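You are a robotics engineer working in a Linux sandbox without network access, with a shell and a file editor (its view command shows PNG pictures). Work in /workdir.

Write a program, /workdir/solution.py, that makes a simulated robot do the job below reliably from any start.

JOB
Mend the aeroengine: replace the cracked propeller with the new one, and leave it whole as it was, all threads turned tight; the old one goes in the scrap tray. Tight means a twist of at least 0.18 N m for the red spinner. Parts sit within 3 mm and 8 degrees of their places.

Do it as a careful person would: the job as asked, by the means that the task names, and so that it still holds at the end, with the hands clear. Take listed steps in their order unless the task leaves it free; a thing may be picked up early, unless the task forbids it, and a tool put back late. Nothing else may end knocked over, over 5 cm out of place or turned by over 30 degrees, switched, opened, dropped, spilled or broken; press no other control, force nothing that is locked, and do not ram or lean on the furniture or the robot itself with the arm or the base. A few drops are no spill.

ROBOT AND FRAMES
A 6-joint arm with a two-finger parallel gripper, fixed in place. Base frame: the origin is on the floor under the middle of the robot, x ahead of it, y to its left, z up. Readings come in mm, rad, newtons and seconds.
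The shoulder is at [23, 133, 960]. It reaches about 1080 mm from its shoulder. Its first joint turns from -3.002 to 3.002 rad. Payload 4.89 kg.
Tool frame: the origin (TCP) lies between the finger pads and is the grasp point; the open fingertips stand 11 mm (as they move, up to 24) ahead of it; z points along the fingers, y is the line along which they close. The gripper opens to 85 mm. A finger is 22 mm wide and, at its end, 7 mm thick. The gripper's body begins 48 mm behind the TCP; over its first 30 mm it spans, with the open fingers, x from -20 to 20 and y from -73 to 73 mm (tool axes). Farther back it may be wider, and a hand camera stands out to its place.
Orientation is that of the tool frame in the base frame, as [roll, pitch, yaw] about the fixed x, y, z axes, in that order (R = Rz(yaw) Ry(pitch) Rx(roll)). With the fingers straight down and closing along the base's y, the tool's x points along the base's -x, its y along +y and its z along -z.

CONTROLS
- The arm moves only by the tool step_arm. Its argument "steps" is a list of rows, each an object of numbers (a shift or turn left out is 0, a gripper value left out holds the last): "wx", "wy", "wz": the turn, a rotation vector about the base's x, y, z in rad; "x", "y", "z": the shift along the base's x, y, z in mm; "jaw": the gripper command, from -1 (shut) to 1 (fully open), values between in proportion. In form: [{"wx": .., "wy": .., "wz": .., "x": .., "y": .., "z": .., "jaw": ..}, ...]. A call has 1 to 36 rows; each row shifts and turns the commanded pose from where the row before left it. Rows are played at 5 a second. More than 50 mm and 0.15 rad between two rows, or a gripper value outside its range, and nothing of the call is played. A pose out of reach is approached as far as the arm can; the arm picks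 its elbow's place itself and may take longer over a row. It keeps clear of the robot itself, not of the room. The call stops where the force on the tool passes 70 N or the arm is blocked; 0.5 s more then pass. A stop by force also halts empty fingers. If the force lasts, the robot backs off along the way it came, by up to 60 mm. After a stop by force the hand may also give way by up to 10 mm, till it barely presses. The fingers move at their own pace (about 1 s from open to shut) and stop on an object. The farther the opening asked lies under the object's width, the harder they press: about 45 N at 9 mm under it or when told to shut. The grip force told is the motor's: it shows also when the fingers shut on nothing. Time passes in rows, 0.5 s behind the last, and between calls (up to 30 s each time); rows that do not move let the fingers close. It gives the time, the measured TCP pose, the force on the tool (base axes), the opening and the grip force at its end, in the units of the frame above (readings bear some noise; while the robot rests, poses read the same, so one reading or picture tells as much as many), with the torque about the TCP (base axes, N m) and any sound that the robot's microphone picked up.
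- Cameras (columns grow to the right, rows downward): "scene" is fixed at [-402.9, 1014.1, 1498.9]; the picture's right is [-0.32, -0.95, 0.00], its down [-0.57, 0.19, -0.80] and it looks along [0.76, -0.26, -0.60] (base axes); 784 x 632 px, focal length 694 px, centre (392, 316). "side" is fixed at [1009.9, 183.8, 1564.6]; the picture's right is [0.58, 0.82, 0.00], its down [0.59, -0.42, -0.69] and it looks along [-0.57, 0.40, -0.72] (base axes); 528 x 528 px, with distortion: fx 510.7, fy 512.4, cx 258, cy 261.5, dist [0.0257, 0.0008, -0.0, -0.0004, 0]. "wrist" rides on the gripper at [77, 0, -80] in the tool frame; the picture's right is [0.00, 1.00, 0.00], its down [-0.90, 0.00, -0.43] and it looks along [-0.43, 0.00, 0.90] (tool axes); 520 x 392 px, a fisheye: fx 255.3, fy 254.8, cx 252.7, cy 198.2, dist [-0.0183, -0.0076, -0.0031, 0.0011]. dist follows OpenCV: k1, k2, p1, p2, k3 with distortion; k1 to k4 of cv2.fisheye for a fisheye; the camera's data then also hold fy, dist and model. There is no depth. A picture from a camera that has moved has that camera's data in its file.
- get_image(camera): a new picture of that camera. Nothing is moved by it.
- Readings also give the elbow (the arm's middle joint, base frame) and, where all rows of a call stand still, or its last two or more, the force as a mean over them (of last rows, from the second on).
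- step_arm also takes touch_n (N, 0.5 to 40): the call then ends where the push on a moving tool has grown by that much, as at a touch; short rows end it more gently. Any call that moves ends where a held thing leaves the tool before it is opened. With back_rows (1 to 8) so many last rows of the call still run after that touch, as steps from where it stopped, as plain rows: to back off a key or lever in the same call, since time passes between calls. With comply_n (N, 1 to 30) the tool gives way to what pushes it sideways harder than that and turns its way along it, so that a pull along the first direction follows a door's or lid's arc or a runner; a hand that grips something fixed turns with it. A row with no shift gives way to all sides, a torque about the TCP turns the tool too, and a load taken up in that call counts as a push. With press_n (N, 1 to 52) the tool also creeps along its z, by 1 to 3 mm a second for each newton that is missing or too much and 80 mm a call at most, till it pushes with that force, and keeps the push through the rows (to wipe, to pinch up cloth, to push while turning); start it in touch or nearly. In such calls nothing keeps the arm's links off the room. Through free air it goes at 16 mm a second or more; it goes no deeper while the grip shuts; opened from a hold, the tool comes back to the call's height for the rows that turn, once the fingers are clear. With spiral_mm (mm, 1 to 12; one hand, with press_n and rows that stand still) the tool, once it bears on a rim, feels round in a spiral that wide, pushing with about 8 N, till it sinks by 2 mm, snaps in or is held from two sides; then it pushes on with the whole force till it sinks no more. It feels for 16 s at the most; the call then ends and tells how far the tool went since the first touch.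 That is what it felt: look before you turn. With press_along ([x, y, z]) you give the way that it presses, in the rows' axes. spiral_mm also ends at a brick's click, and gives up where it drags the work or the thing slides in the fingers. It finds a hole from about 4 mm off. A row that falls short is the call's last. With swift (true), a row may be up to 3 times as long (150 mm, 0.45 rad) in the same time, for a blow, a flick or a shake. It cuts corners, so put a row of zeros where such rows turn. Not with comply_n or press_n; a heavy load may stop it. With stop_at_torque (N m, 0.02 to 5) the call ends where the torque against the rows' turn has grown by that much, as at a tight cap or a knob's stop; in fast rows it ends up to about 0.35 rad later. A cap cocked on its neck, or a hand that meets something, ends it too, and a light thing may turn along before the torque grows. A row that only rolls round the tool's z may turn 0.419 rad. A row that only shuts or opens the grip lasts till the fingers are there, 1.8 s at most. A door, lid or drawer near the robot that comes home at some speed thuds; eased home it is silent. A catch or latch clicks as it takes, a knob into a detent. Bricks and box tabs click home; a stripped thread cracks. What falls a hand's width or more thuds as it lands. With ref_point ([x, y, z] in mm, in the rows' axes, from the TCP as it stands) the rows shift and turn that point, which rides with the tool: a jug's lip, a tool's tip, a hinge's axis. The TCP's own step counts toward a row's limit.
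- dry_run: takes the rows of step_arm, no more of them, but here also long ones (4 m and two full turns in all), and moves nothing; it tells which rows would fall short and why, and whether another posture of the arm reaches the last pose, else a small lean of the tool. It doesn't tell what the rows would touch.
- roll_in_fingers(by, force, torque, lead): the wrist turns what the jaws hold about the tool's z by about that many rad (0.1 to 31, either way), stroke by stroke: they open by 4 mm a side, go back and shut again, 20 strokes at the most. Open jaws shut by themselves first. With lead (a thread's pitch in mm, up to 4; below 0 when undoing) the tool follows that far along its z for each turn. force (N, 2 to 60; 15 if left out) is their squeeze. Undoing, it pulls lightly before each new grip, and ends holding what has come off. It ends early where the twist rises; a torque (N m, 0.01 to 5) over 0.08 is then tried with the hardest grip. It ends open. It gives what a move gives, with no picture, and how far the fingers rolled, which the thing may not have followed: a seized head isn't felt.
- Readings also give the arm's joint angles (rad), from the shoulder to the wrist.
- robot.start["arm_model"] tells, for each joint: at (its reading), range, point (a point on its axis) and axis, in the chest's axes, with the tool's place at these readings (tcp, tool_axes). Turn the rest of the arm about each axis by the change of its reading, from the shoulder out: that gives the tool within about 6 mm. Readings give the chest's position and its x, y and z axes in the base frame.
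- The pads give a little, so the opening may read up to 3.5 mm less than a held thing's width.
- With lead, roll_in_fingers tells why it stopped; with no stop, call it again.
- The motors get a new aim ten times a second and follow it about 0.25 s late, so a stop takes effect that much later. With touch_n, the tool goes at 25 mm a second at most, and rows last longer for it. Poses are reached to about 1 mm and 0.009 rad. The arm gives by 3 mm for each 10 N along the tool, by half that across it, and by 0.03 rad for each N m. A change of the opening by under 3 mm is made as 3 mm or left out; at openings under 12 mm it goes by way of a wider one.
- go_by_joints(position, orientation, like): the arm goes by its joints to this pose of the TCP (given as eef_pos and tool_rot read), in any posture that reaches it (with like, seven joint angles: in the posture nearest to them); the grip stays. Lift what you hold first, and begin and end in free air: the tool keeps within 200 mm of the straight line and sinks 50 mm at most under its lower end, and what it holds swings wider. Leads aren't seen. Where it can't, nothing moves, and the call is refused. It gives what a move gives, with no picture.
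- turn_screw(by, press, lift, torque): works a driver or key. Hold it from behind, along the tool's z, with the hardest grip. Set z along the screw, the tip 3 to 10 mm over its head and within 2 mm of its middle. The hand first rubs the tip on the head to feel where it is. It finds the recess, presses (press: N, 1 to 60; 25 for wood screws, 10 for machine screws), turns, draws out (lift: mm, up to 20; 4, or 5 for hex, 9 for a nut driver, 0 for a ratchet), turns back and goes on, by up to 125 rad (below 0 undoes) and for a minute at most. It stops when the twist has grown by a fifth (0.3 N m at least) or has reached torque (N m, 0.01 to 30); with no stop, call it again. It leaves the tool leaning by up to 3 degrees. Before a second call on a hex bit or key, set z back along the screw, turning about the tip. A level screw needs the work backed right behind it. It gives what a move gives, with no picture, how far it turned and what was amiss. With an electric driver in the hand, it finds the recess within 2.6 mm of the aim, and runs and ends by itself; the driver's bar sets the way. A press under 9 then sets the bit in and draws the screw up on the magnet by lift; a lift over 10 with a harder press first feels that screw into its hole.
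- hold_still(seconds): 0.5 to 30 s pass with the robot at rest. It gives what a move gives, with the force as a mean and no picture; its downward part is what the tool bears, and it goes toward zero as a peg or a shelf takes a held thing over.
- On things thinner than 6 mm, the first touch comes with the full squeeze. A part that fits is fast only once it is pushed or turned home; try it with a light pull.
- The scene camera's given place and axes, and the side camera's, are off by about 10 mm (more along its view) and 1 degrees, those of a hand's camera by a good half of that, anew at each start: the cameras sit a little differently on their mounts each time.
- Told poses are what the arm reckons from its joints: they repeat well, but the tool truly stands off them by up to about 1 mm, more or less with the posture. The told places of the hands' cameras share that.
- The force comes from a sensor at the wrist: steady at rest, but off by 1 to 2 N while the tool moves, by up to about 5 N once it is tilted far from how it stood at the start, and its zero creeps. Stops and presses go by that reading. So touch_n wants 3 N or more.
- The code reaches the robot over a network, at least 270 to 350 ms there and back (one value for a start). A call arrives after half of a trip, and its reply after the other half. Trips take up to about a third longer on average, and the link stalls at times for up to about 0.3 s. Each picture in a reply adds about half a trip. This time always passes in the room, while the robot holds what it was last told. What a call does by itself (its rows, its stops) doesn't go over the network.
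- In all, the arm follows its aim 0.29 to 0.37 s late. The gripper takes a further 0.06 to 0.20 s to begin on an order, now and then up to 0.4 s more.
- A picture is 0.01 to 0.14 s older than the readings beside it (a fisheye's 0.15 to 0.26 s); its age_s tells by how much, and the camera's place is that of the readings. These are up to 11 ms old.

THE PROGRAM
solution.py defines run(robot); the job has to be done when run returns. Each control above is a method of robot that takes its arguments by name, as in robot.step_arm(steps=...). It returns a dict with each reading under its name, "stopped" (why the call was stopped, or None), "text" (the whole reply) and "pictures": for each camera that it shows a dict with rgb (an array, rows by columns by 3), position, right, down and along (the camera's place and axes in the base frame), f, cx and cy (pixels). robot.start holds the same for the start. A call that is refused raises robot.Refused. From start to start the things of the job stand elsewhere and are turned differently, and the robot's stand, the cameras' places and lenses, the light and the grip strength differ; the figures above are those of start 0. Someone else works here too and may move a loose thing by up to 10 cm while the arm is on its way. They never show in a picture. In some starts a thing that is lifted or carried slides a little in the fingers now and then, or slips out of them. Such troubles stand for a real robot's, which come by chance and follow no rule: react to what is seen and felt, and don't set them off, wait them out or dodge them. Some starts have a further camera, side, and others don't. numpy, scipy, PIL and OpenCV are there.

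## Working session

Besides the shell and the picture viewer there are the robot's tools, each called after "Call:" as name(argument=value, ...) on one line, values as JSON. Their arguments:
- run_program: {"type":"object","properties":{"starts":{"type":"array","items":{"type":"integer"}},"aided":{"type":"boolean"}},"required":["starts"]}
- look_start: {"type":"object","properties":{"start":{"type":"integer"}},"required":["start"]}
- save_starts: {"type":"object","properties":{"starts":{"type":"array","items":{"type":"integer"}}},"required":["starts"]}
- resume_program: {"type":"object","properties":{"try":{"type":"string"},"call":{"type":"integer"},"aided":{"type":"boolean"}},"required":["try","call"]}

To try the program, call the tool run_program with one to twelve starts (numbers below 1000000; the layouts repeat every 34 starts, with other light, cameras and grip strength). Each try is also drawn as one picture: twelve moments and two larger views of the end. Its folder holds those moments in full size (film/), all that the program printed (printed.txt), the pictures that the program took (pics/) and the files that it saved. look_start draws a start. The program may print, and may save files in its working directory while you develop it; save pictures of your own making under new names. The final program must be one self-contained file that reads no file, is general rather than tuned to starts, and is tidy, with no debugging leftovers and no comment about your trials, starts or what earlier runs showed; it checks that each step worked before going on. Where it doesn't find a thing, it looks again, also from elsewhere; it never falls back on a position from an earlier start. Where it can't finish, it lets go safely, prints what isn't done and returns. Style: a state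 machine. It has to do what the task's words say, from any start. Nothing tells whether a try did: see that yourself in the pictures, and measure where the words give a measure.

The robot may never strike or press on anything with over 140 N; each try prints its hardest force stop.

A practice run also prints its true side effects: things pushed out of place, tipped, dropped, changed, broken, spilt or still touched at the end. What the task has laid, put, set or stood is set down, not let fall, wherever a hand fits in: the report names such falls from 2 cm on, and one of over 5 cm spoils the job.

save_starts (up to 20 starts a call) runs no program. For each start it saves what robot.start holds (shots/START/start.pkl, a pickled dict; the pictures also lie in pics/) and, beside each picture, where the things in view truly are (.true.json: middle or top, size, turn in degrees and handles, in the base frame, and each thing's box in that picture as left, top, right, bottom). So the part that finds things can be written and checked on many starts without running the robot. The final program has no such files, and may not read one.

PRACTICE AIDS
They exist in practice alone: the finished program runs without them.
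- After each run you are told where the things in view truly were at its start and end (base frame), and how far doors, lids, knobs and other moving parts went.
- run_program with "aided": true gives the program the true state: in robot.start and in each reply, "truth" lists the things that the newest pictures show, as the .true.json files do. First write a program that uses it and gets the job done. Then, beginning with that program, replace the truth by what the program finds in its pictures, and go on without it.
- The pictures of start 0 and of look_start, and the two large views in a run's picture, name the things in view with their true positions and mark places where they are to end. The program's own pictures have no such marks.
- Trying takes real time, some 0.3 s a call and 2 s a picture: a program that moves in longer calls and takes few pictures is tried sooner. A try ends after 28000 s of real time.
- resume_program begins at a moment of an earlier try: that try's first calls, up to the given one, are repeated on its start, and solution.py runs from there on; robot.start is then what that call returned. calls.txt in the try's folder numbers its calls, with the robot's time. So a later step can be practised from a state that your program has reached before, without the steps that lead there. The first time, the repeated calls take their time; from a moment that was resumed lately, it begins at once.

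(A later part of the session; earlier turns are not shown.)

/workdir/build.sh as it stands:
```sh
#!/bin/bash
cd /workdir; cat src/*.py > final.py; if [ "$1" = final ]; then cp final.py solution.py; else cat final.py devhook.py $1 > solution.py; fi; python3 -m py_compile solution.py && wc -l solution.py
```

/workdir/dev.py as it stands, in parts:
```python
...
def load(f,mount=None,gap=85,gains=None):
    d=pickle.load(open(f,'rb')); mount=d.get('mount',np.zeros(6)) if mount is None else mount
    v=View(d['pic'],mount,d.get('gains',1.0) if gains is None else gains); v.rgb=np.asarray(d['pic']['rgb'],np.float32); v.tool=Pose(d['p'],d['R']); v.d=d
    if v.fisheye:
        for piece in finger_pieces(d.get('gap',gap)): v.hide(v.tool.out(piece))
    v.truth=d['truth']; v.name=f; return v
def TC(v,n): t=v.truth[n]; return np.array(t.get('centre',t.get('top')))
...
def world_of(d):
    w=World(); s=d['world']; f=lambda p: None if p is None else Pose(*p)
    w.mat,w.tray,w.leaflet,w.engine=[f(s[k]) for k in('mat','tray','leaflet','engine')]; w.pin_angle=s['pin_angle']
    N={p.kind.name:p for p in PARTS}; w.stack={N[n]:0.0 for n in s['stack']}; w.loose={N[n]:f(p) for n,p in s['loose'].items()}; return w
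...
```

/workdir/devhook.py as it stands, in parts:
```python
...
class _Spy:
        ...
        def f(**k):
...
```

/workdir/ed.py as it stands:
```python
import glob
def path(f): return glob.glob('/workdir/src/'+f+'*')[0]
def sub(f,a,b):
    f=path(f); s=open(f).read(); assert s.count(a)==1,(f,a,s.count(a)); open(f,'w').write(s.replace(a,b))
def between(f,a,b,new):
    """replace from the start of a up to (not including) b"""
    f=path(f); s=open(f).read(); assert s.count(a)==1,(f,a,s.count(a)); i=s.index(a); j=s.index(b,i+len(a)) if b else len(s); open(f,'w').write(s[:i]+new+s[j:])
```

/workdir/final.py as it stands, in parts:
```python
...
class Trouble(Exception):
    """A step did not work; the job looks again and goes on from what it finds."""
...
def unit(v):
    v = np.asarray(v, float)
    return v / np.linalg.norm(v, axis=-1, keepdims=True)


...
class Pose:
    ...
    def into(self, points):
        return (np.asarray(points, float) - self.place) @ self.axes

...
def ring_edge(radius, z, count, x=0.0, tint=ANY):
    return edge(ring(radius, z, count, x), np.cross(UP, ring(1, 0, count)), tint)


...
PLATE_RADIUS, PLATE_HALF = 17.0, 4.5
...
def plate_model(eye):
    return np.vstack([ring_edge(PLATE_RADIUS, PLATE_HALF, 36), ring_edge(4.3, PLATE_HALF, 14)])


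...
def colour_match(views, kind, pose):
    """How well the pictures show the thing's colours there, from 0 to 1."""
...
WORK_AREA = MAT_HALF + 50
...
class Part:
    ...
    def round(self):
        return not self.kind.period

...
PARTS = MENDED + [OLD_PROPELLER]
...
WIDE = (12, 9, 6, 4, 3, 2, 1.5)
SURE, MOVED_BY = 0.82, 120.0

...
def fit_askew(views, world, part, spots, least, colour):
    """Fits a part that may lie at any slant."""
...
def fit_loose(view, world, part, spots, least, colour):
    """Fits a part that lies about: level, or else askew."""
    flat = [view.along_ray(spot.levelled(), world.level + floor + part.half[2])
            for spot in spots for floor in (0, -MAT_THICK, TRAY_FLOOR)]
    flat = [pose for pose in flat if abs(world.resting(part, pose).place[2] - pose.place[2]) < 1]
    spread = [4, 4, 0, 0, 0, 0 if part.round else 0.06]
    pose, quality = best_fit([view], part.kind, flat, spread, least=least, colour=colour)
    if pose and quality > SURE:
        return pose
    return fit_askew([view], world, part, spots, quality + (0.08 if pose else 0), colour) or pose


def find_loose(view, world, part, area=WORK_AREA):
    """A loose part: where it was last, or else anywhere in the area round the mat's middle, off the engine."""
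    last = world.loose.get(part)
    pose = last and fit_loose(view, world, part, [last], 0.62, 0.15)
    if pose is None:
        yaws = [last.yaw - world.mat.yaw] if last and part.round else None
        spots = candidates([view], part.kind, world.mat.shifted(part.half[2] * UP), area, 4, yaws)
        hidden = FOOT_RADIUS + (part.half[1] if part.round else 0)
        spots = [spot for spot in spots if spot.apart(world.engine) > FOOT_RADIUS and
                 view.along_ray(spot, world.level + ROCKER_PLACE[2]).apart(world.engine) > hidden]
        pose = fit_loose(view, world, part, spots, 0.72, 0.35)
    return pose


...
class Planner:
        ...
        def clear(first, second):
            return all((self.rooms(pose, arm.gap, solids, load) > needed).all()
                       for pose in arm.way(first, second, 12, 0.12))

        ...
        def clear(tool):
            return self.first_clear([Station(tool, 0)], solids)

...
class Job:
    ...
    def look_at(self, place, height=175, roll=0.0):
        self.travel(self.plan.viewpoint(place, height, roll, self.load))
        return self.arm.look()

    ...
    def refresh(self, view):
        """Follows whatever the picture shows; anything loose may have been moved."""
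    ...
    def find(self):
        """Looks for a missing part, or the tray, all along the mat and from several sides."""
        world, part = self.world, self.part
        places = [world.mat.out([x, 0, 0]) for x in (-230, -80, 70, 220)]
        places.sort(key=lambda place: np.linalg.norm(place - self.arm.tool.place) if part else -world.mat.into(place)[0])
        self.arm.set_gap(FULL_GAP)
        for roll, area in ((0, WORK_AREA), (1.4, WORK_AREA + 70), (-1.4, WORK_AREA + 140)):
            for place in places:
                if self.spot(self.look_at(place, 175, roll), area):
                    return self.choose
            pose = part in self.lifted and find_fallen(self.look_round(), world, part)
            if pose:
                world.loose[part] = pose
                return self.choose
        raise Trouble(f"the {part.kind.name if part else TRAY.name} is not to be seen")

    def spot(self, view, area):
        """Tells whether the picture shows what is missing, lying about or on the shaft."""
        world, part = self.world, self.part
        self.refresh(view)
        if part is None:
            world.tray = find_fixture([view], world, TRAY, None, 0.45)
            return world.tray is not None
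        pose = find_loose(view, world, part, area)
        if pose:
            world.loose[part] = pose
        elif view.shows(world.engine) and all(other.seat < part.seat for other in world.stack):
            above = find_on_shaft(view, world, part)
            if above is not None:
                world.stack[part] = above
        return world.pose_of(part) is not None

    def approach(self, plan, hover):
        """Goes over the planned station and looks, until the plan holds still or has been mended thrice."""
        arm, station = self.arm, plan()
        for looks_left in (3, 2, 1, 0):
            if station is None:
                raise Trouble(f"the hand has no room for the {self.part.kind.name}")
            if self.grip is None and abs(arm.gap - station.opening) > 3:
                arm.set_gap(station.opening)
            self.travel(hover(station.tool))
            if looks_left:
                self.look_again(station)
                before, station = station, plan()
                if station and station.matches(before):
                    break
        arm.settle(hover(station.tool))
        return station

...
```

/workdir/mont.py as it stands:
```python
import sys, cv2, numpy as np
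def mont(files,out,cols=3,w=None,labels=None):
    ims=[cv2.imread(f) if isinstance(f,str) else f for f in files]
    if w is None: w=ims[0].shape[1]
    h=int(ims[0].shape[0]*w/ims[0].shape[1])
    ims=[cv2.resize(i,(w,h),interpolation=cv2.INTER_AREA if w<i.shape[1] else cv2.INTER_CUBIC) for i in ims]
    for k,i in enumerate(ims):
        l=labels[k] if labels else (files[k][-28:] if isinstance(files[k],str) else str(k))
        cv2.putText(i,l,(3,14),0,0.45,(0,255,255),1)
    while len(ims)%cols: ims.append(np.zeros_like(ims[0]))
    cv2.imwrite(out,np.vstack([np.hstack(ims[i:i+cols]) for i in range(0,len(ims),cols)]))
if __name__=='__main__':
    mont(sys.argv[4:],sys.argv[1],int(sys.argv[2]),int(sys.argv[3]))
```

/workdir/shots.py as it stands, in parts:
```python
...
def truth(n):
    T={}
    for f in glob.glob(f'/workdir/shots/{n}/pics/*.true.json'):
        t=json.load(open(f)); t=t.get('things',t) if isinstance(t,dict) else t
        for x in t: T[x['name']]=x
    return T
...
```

```bash
cd /workdir && sed -n 144,200p runs/042_start120/log.txt | cut -c1-200; cat t50.py; cat t52.py
```

```text
  324 #108 == mount
  324 #108    mounting new propeller P[ 0.5  0.3 17.5][ 180.     0.4 -179.8] -> S(P[592.5 529.  900.7][180.   -0.4 164.3] o44)  (0.0s)
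  330 #112       TRUTH new propeller [593. 529. 930.] 164.0 1
  330 #112     pic 22 P[592.9 528.9 948.9][-180.    -0.5  164.4]
  330 #112    find_in_hand P[592.9 528.9 948.9][-180.    -0.5  164.4] new propeller P[ 0.5  0.3 17.5][ 180.     0.4 -179.8] -> P[ 0.5  0.2 18.8][-179.9    0.5 -179.8] q0.93 (0.0s)
  330 #112    find_fixture engine P[592.  529.5 788.1][  0.    0.  -28.7] 0.45 -> P[592.  529.7 788.1][  0.    0.  -28.7] q0.70 (0.0s)
  330 #112    find_fixture scrap tray P[770.7 381.9 788.1][ 0.   0.  43.2] 0.45 -> P[770.5 380.3 788.1][ 0.   0.  43.8] q0.68 q0.44 q0.32 q0.61 q0.64 (0.1s)
  330 #112    find_loose spinner -> P[560.2 663.9 805.8][  0.    0.  115.8] q1.00 (0.0s)
  330 #112    find_loose hub plate -> P[867.7 429.1 798. ][-2.  54.6 42.3] q0.34 q0.44 q0.55 q0.51 q0.33 q0.50 q0.45 q0.51 (0.2s)
  330 #112    find_loose cracked propeller -> None q0.29 q0.29 q0.16 q0.25 q0.25 q0.21 q0.14 q0.25 (0.8s)
  330 #112    mounting new propeller P[ 0.5  0.2 18.8][-179.9    0.5 -179.8] -> S(P[592.6 529.3 902. ][-179.9   -0.5  164.4] o44)  (0.0s)
  342 #116      step_arm {'touch_n': 4.0} [592.8 529.3 902.7] gap 26.0 35.1 F [0.4, 0.7, 0.9] Mz 0.02  stopped in row 27: the force on the tool changed by as much as was ask
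  344 #117      step_arm {} [592.8 529.3 902.7] gap 44.5 0.1 F [0.3, 0.3, 0.6] Mz 0.02  
  349 #119      step_arm {'touch_n': 7} [592.8 528.7 957.9] gap 44.5 0.0 F [-0.2, 0.3, -0.1] Mz -0.01  
  349 #119 == choose
  349 #119 == grasp
  349 #119    grasp hub plate -> None  (0.7s)
  349 #119   !! grasp the hand has no room for the hub plate
  349 #119 == recover
  353 #121      step_arm {} [592.8 528.7 957.7] gap 44.5 0.1 F [0.1, 0.4, -0.2] Mz -0.02  
  357 #123      step_arm {'touch_n': 7} [ 592.5  528.6 1013.2] gap 44.5 0.1 F [-0.3, 0.7, -0.1] Mz -0.02  
  360 #125       TRUTH new propeller [593. 529. 884.] 164.0 0
  360 #125     pic 23 P[608.5 541.9 992.6][-179.8    0.1 -145.5]
  360 #125    find_fixture engine P[592.  529.7 788.1][  0.    0.  -28.7] 0.45 -> P[591.7 529.9 788.1][  0.    0.  -28.7] q0.79 (0.0s)
  360 #125    find_fixture scrap tray P[770.5 380.3 788.1][ 0.   0.  43.8] 0.45 -> P[770.  381.4 788.1][ 0.  0. 43.] q1.00 (0.0s)
  360 #125    find_loose spinner -> P[560.  663.9 805.8][  0.    0.  115.8] q1.00 (0.0s)
  360 #125    find_loose cracked propeller -> P[769.6 382.1 799.1][-0.   0.  42.9] q0.90 (0.0s)
  360 #125 == choose
  360 #125 == grasp
  360 #125    grasp hub plate -> None  (0.7s)
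  360 #125   !! grasp the hand has no room for the hub plate
  360 #125 == recover
  364 #127      step_arm {} [608.7 541.6 992.5] gap 44.5 0.1 F [-0.4, 0.3, 0.4] Mz 0.02  
  367 #130     pic 24 P[608.5 541.9 992.7][-179.8    0.1 -145.5]
  367 #130    find_fixture engine P[591.7 529.9 788.1][  0.    0.  -28.7] 0.45 -> P[591.6 529.8 788.1][  0.    0.  -28.7] q0.78 (0.0s)
  367 #130    find_fixture scrap tray P[770.  381.4 788.1][ 0.  0. 43.] 0.45 -> P[770.  381.5 788.1][ 0.   0.  42.9] q0.97 (0.0s)
  367 #130    find_loose spinner -> P[560.  664.  805.8][  0.    0.  115.8] q1.00 (0.0s)
  367 #130    find_loose cracked propeller -> P[769.6 382.1 799.1][-0.  0. 43.] q0.89 (0.0s)
  367 #130 == choose
  367 #130 == grasp
  367 #130    grasp hub plate -> None  (0.6s)
  367 #130   !! grasp the hand has no room for the hub plate
  367 #130 == recover
  371 #132      step_arm {} [608.7 541.6 992.6] gap 44.5 0.1 F [-0.4, 0.3, 0.1] Mz 0.02  
  374 #135     pic 25 P[607.5 540.7 993.9][-179.7    0.1 -145.5]
  374 #135    find_fixture engine P[591.6 529.8 788.1][  0.    0.  -28.7] 0.45 -> P[591.7 529.8 788.1][  0.    0.  -28.7] q0.81 (0.0s)
  374 #135    find_fixture scrap tray P[770.  381.5 788.1][ 0.   0.  42.9] 0.45 -> P[769.9 381.3 788.1][ 0.  0. 43.] q1.00 (0.0s)
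  374 #135    find_loose spinner -> P[560.  664.  805.8][  0.    0.  115.8] q1.00 (0.0s)
  374 #135    find_loose cracked propeller -> P[769.8 382.  799.1][-0.  0. 43.] q0.88 (0.0s)
  374 #135 == choose
  374 #135 == grasp
  374 #135    grasp hub plate -> None  (0.7s)
  374 #135   !! grasp the hand has no room for the hub plate
  374 #135 == recover
  378 #137      step_arm {} [607.7 540.5 993.7] gap 44.5 0.0 F [-0.1, 0.2, 0.2] Mz -0.01  
  381 #140     pic 26 P[607.5 541.7 993.6][ 179.6   -0.1 -145.5]
  381 #140    find_fixture engine P[591.7 529.8 788.1][  0.    0.  -28.7] 0.45 -> P[591.8 529.8 788.1][  0.    0.  -28.7] q0.79 (0.0s)
from dev import *
run=sys.argv[1]; part={'old':OLD_PROPELLER,'new':NEW_PROPELLER,'plate':HUB_PLATE,'spinner':RED_SPINNER}[sys.argv[2]]; ims=[];lab=[]
name={'spinner': 'red spinner'}.get(part.kind.name, part.kind.name)
for n in map(int,sys.argv[3:]):
    v=load(f'runs/{run}/{n:03d}.pkl'); w=world_of(v.d); t=time.time(); p=find_loose(v,w,part); tr=v.truth[name]
    print(n,tr['centre'],tr['yaw'],tr['tilt'],p and (p.place.round(1),eul(p)),round(time.time()-t,1))
    ims.append(overlay(v,part.kind.model if p else (lambda e:part.kind.model(e)[:1]),p or TP(v,name),400,1.8,box=110 if not part.round else 50)); lab.append(str(n))
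mont(ims,'v/a.png',min(4,len(ims)),400,lab)
"""regression of find_loose on all saved pictures"""
from dev import *
from multiprocessing import Pool
cv2.setNumThreads(1)
def one(f):
    out=[]
    try: d=pickle.load(open(f,'rb'))
    except Exception: return out
    if not d.get('world') or not d['world']['engine'] or not d['world']['tray'] or not d['truth']: return out
    v=load(f); w=world_of(d)
    for part,last in w.loose.items():
        name={'spinner': 'red spinner'}.get(part.kind.name, part.kind.name); t=v.truth.get(name)
        if not t: continue
        c=TC(v,name); dist=np.linalg.norm(v.camera.place-c)
        if dist>200 or unit(v.camera.into(c))[2]<.85 or np.linalg.norm((c-v.tool.place)[:2])>70 or c[2]>815: continue
        t0=time.process_time(); p=find_loose(v,w,part)
        out.append((f[5:],name,t['tilt'],None if p is None else (p.place-c,np.degrees(p.tilt)),time.process_time()-t0))
    return out
if __name__=='__main__':
    fs=sorted(f for f in glob.glob('runs/0[23]*/*.pkl'))
    R=[r for o in Pool().map(one,fs,20) for r in o]; print(len(R),'max time',max(r[4] for r in R))
    for r in R:
        tl=min(r[2],180-r[2])
        if r[3] is None or np.linalg.norm(r[3][0])>3 or abs(r[3][1]-tl)>5 or tl>2: print(r[0],r[1][:7],r[2],r[3] and (r[3][0].round(1),round(r[3][1])))
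```

```bash
cd /workdir && cat dev.py | head -80; python3 t50.py 042_start120 plate 22
```

```text
import glob,pickle,os,sys,time,json
import numpy as np
np.set_printoptions(suppress=True, precision=2, linewidth=200)
for _f in sorted(glob.glob('/workdir/src/*.py')): exec(compile(open(_f).read(),_f,'exec'))
from mont import mont
def load(f,mount=None,gap=85,gains=None):
    d=pickle.load(open(f,'rb')); mount=d.get('mount',np.zeros(6)) if mount is None else mount
    v=View(d['pic'],mount,d.get('gains',1.0) if gains is None else gains); v.rgb=np.asarray(d['pic']['rgb'],np.float32); v.tool=Pose(d['p'],d['R']); v.d=d
    if v.fisheye:
        for piece in finger_pieces(d.get('gap',gap)): v.hide(v.tool.out(piece))
    v.truth=d['truth']; v.name=f; return v
def TC(v,n): t=v.truth[n]; return np.array(t.get('centre',t.get('top')))
def TY(v,n): return np.radians(v.truth[n]['yaw'])
def TP(v,n): return Pose(TC(v,n),about_z(TY(v,n)))
def bgr(a): return np.clip(a[...,::-1],0,255).astype(np.uint8).copy()
def overlay(v,model,pose,size=400,gain=1.4,pad=1.25,box=None):
    e=model(pose.into(v.camera.place)); P=pose.out(e[:,:3]); px=v.project(P); ok=v.sees(P)
    c=(px.max(0)+px.min(0))/2; h=max(np.abs(px-c).max()*pad,15)
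    if box is not None: c=v.project(pose.place); h=box
    S=size/(2*h); M=np.array([[S,0,-(c[0]-h)*S],[0,S,-(c[1]-h)*S]])
    im=cv2.warpAffine(bgr(v.rgb*gain),M,(size,size),flags=cv2.INTER_CUBIC)
    for p,o in zip(px,ok): cv2.circle(im,tuple(np.round((p-c+h)*S*8).astype(int).tolist()),9,(0,255,0) if o else (255,0,255),-1,cv2.LINE_AA,3)
    return im
MO=pickle.load(open('/workdir/mounts.pkl','rb'))
def gapof(f):
    t=os.path.basename(f)[3:-4]; n=int(os.path.basename(f)[:2])
    if n<5 or '009' in f: return 85
    return 30 if t in('off','lift','carry','low','grip','over','in') else 47
def L(f):
    f=glob.glob('/workdir/runs/'+f+'*.pkl')[0]; r=f.split('/')[-2]
    return load(f,MO[r],gapof(f)) if r in MO else load(f)
def world_of(d):
    w=World(); s=d['world']; f=lambda p: None if p is None else Pose(*p)
    w.mat,w.tray,w.leaflet,w.engine=[f(s[k]) for k in('mat','tray','leaflet','engine')]; w.pin_angle=s['pin_angle']
    N={p.kind.name:p for p in PARTS}; w.stack={N[n]:0.0 for n in s['stack']}; w.loose={N[n]:f(p) for n,p in s['loose'].items()}; return w
class FakeRobot:
    def __init__(s,n=0): s.start=pickle.load(open(f'/workdir/shots/{n}/start.pkl','rb'))
def eul(p): return np.degrees(Rotation.from_matrix(p.axes).as_euler('xyz')).round(1)
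def lean(tool,mat): a=-mat.axes.T@tool.axes[:,2]; return np.degrees(np.arctan2(a[:2],a[2])).round()
22 [724.0, 490.0, 793.0] -15.0 0 (array([867.7, 429.1, 798. ]), array([-2. , 54.6, 42.3])) 0.2
```

View /workdir/v/a.png

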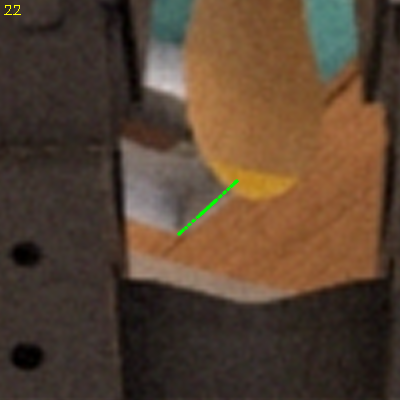

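```bash
cd /workdir && nproc && python3 - <<'E'
from ed import *
sub('30', '''    return np.vstack([ring_edge(PLATE_RADIUS, PLATE_HALF, 36), ring_edge(4.3, PLATE_HALF, 14)])
''', '''    face = np.vstack([ring_edge(PLATE_RADIUS, PLATE_HALF, 36), ring_edge(4.3, PLATE_HALF, 14)])
    return face if unit(eye)[2] > 0.4 else face[:1]  # from the side, any line would pass for it
''')
E
cat > t58.py <<'E'
"""phantoms of the global search: every part, on saved pictures, without a last pose"""
from dev import *
from multiprocessing import Pool
cv2.setNumThreads(1)
_bf=best_fit; Q=[]
def best_fit(*a,**k):
    r=_bf(*a,**k)
    if r[0] is not None: Q.append(r[1])
    return r
import dev; dev.best_fit=best_fit
def one(f):
    out=[]
    try: d=pickle.load(open(f,'rb'))
    except Exception: return out
    if not d.get('world') or not d['world']['engine'] or not d['world']['tray'] or not d['truth']: return out
    v=load(f); w=world_of(d); w.loose={}
    for part in PARTS:
        name={'spinner': 'red spinner'}.get(part.kind.name, part.kind.name); t=v.truth.get(name)
        if not t: continue
        c=TC(v,name); Q.clear(); t0=time.process_time(); p=find_loose(v,w,part,WORK_AREA+70)
        if p is not None: out.append((f[5:],name,np.linalg.norm(p.place-c),c[2],round(np.degrees(p.tilt)),round(Q[-1],2),round(colour_match([v],part.kind,p),2),w.mat.into(p.place).round(),round(np.linalg.norm(v.camera.place-p.place))))
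    return out
if __name__=='__main__':
    fs=sorted(f for f in glob.glob('runs/'+sys.argv[1]+'*/*.pkl'))[::int(sys.argv[2])]
    R=[r for o in Pool().map(one,fs,5) for r in o]; print(len(fs),len(R))
    for r in R:
        if r[2]>12 and (r[3]<815 or r[2]>150): print(*r[:2],round(r[2]),*r[3:])
E
time OMP_NUM_THREADS=1 python3 t58.py 042 1
```

```text
2
414 479
042_start114/017.pkl hub plate 359 950.0 31 0.72 0.77 [165. 204.   5.] 456
042_start114/032.pkl hub plate 336 895.0 32 0.73 0.8 [163. 203.   7.] 442
042_start115/008.pkl hub plate 298 895.0 36 0.74 0.81 [130. 194.   5.] 441
042_start115/010.pkl cracked propeller 312 884.0 37 0.75 0.12 [-367.   23.    8.] 536
042_start116/023.pkl cracked propeller 41 800.0 13 0.73 0.47 [216. -38.  15.] 320
042_start123/030.pkl hub plate 274 895.0 1 0.73 0.54 [-156.  224.    8.] 317
real	8m3.161s
user	15m12.288s
sys	0m33.798s
```

```bash
cd /workdir && python3 - <<'E'
from ed import *
sub('65', 'SURE, MOVED_BY = 0.82, 120.0', 'SURE, LIKELY, MOVED_BY = 0.82, 0.72, 120.0')
sub('65', 'def find_loose(view, world, part, area=WORK_AREA):', 'def find_loose(view, world, part, area=WORK_AREA, least=SURE):')
sub('65', 'pose = fit_loose(view, world, part, spots, 0.72, 0.35)', 'pose = fit_loose(view, world, part, spots, least, 0.35)')
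between('80', '''            for place in places:
                if self.spot(''', '''            pose = part in self.lifted''', '''            views = []
            for place in places:
                views.append(self.look_at(place, 175, roll))
                self.refresh(views[-1])
                if self.spot(views[-1], area, SURE):
                    return self.choose
            if any(self.spot(view, area, LIKELY) for view in views):
                return self.choose
''')
sub('80', '''    def spot(self, view, area):''', '''    def spot(self, view, area, least):''')
sub('80', '''        world, part = self.world, self.part
        self.refresh(view)
''', '''        world, part = self.world, self.part
''')
sub('80', 'pose = find_loose(view, world, part, area)', 'pose = find_loose(view, world, part, area, least)')
sub('80', '''            if station is None:
                raise Trouble(f"the hand has no room''', '''            if station is None:
                self.world.loose.pop(self.part, None)  # it is looked for anew
                raise Trouble(f"the hand has no room''')
E
./build.sh; grep -h "find_loose new propeller -> P" runs/042*/log.txt | awk '{print}' | cut -c1-140 | grep -v "q1.00 (\|q0.9. (" | head -40
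```

```text
1757 solution.py
  277 #80    find_loose new propeller -> P[473.9 632.2 796.3][ 0.   0.  45.9] q0.89 (0.0s)
  321 #103    find_loose new propeller -> P[474.4 631.6 796.3][ 0.   0.  45.7] q0.86 (0.0s)
  358 #124    find_loose new propeller -> P[472.3 633.4 796.3][ 0.   0.  45.2] q0.85 (0.0s)
   99 #47    find_loose new propeller -> P[559.  532.9 796.3][ 0.  -0.  42.8] q0.87 (0.0s)
  352 #114    find_loose new propeller -> P[558.3 534.5 796.3][ 0.  -0.  42.9] q0.88 (0.0s)
  369 #123    find_loose new propeller -> P[558.2 533.9 796.3][ 0.  -0.  42.8] q0.88 (0.0s)
  372 #125    find_loose new propeller -> P[558.9 533.  796.3][ 0.  -0.  42.8] q0.89 (0.0s)
  322 #96    find_loose new propeller -> P[485.  716.2 796.5][ 0.   0.  59.9] q0.88 (0.0s)
  224 #47    find_loose new propeller -> P[430.2 742.7 795.4][ 0.   0.  22.9] q0.88 (0.0s)
  254 #63    find_loose new propeller -> P[429.5 744.1 795.4][ 0.   0.  22.8] q0.86 (0.0s)
  271 #72    find_loose new propeller -> P[429.6 743.9 795.4][ 0.   0.  22.7] q0.84 (0.0s)
   63 #30    find_loose new propeller -> P[468.1 746.7 796.7][ 0.   0.  48.6] q0.88 (0.0s)
  104 #49    find_loose new propeller -> P[564.8 726.2 796.7][-0.   0.  93.5] q0.88 (0.0s)
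  269 #65    find_loose new propeller -> P[565.5 726.8 796.7][-0.   0.  93.5] q0.85 (0.0s)
  285 #73    find_loose new propeller -> P[565.1 726.9 796.7][-0.   0.  93.5] q0.85 (0.0s)
  316 #89    find_loose new propeller -> P[564.1 726.3 796.7][-0.   0.  93.6] q0.87 (0.0s)
  334 #98    find_loose new propeller -> P[564.2 726.5 796.7][-0.   0.  93.6] q0.83 (0.0s)
  392 #129    find_loose new propeller -> P[564.6 726.6 796.7][-0.   0.  93.5] q0.86 (0.0s)
  329 #105    find_loose new propeller -> P[477.7 809.1 796.1][ 0.   0.  97.2] q0.84 (0.0s)
   54 #28    find_loose new propeller -> P[400.7 640.1 795.6][ 0.   0.  66.9] q0.89 (0.0s)
  228 #50    find_loose new propeller -> P[400.  638.5 795.6][ 0.   0.  66.7] q0.87 (0.0s)
  236 #54    find_loose new propeller -> P[400.3 640.1 795.6][ 0.   0.  66.8] q0.88 (0.0s)
  258 #66    find_loose new propeller -> P[400.4 639.  795.6][ 0.   0.  66.6] q0.84 (0.0s)
  271 #72    find_loose new propeller -> P[400.7 638.9 795.6][ 0.   0.  66.6] q0.84 (0.0s)
  322 #100    find_loose new propeller -> P[400.4 638.3 795.6][ 0.   0.  66.6] q0.86 (0.0s)
  361 #121    find_loose new propeller -> P[420.3 632.6 795.6][ 0.   0.  74.1] q0.87 (0.0s)
  399 #140    find_loose new propeller -> P[400.7 705.2 795.6][-0.   0.  58.8] q0.87 (0.0s)
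  401 #142    find_loose new propeller -> P[400.2 705.1 795.6][-0.   0.  58.9] q0.87 (0.0s)
  200 #40    find_loose new propeller -> P[501.8 743.  795.1][ 0.   0.  69.4] q0.81 q0.81 q0.82 q0.82 q0.48 q0.39 q0.53 q0.39 (0.1s)
  217 #49    find_loose new propeller -> P[501.3 742.3 795.1][ 0.   0.  69.5] q0.88 (0.0s)
  312 #102    find_loose new propeller -> P[501.9 742.3 795.1][ 0.   0.  69.4] q0.88 (0.0s)
  107 #52    find_loose new propeller -> P[519.4 715.8 796. ][ 0.   0.  18.8] q0.21 q0.27 q0.34 q0.28 q0.33 q0.25 q0.22 q0.39 (1.1s)
  371 #125    find_loose new propeller -> P[519.4 716.7 796. ][ 0.   0.  19.1] q0.87 (0.0s)
  228 #51    find_loose new propeller -> P[481.7 725.4 796.6][ 0.   0.  78.5] q0.86 (0.0s)
  257 #67    find_loose new propeller -> P[482.6 725.2 796.6][ 0.   0.  78.7] q0.88 (0.0s)
  277 #77    find_loose new propeller -> P[481.2 725.7 796.6][ 0.   0.  78.7] q0.65 q0.65 q0.65 q0.65 q0.65 q0.54 q0.49 q0.57 (0.1s)
  319 #100    find_loose new propeller -> P[482.1 725.3 796.6][ 0.   0.  78.5] q0.87 (0.0s)
  270 #73    find_loose new propeller -> P[351.4 711.8 795.4][ 0.   0.  30.1] q0.88 (0.0s)
  315 #96    find_loose new propeller -> P[352.  711.3 795.4][ 0.   0.  30.2] q0.85 (0.0s)
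   60 #30    find_loose new propeller -> P[592.8 751.7 796.6][ 0.   0.  48.2] q0.88 (0.0s)
```

```bash
cd /workdir && python3 - <<'E'
from ed import *
sub('65', '''spread, least=least, colour=colour)
    if pose and quality > SURE:
        return pose
    return fit_askew([view], world, part, spots, quality + (0.08 if pose else 0), colour) or pose
''', '''spread, least=min(least, LIKELY), colour=colour)
    if pose and quality > SURE:
        return pose
    return fit_askew([view], world, part, spots, max(least, quality + 0.08) if pose else least, colour) or pose
''')
E
./build.sh
```

```text
1757 solution.py
```

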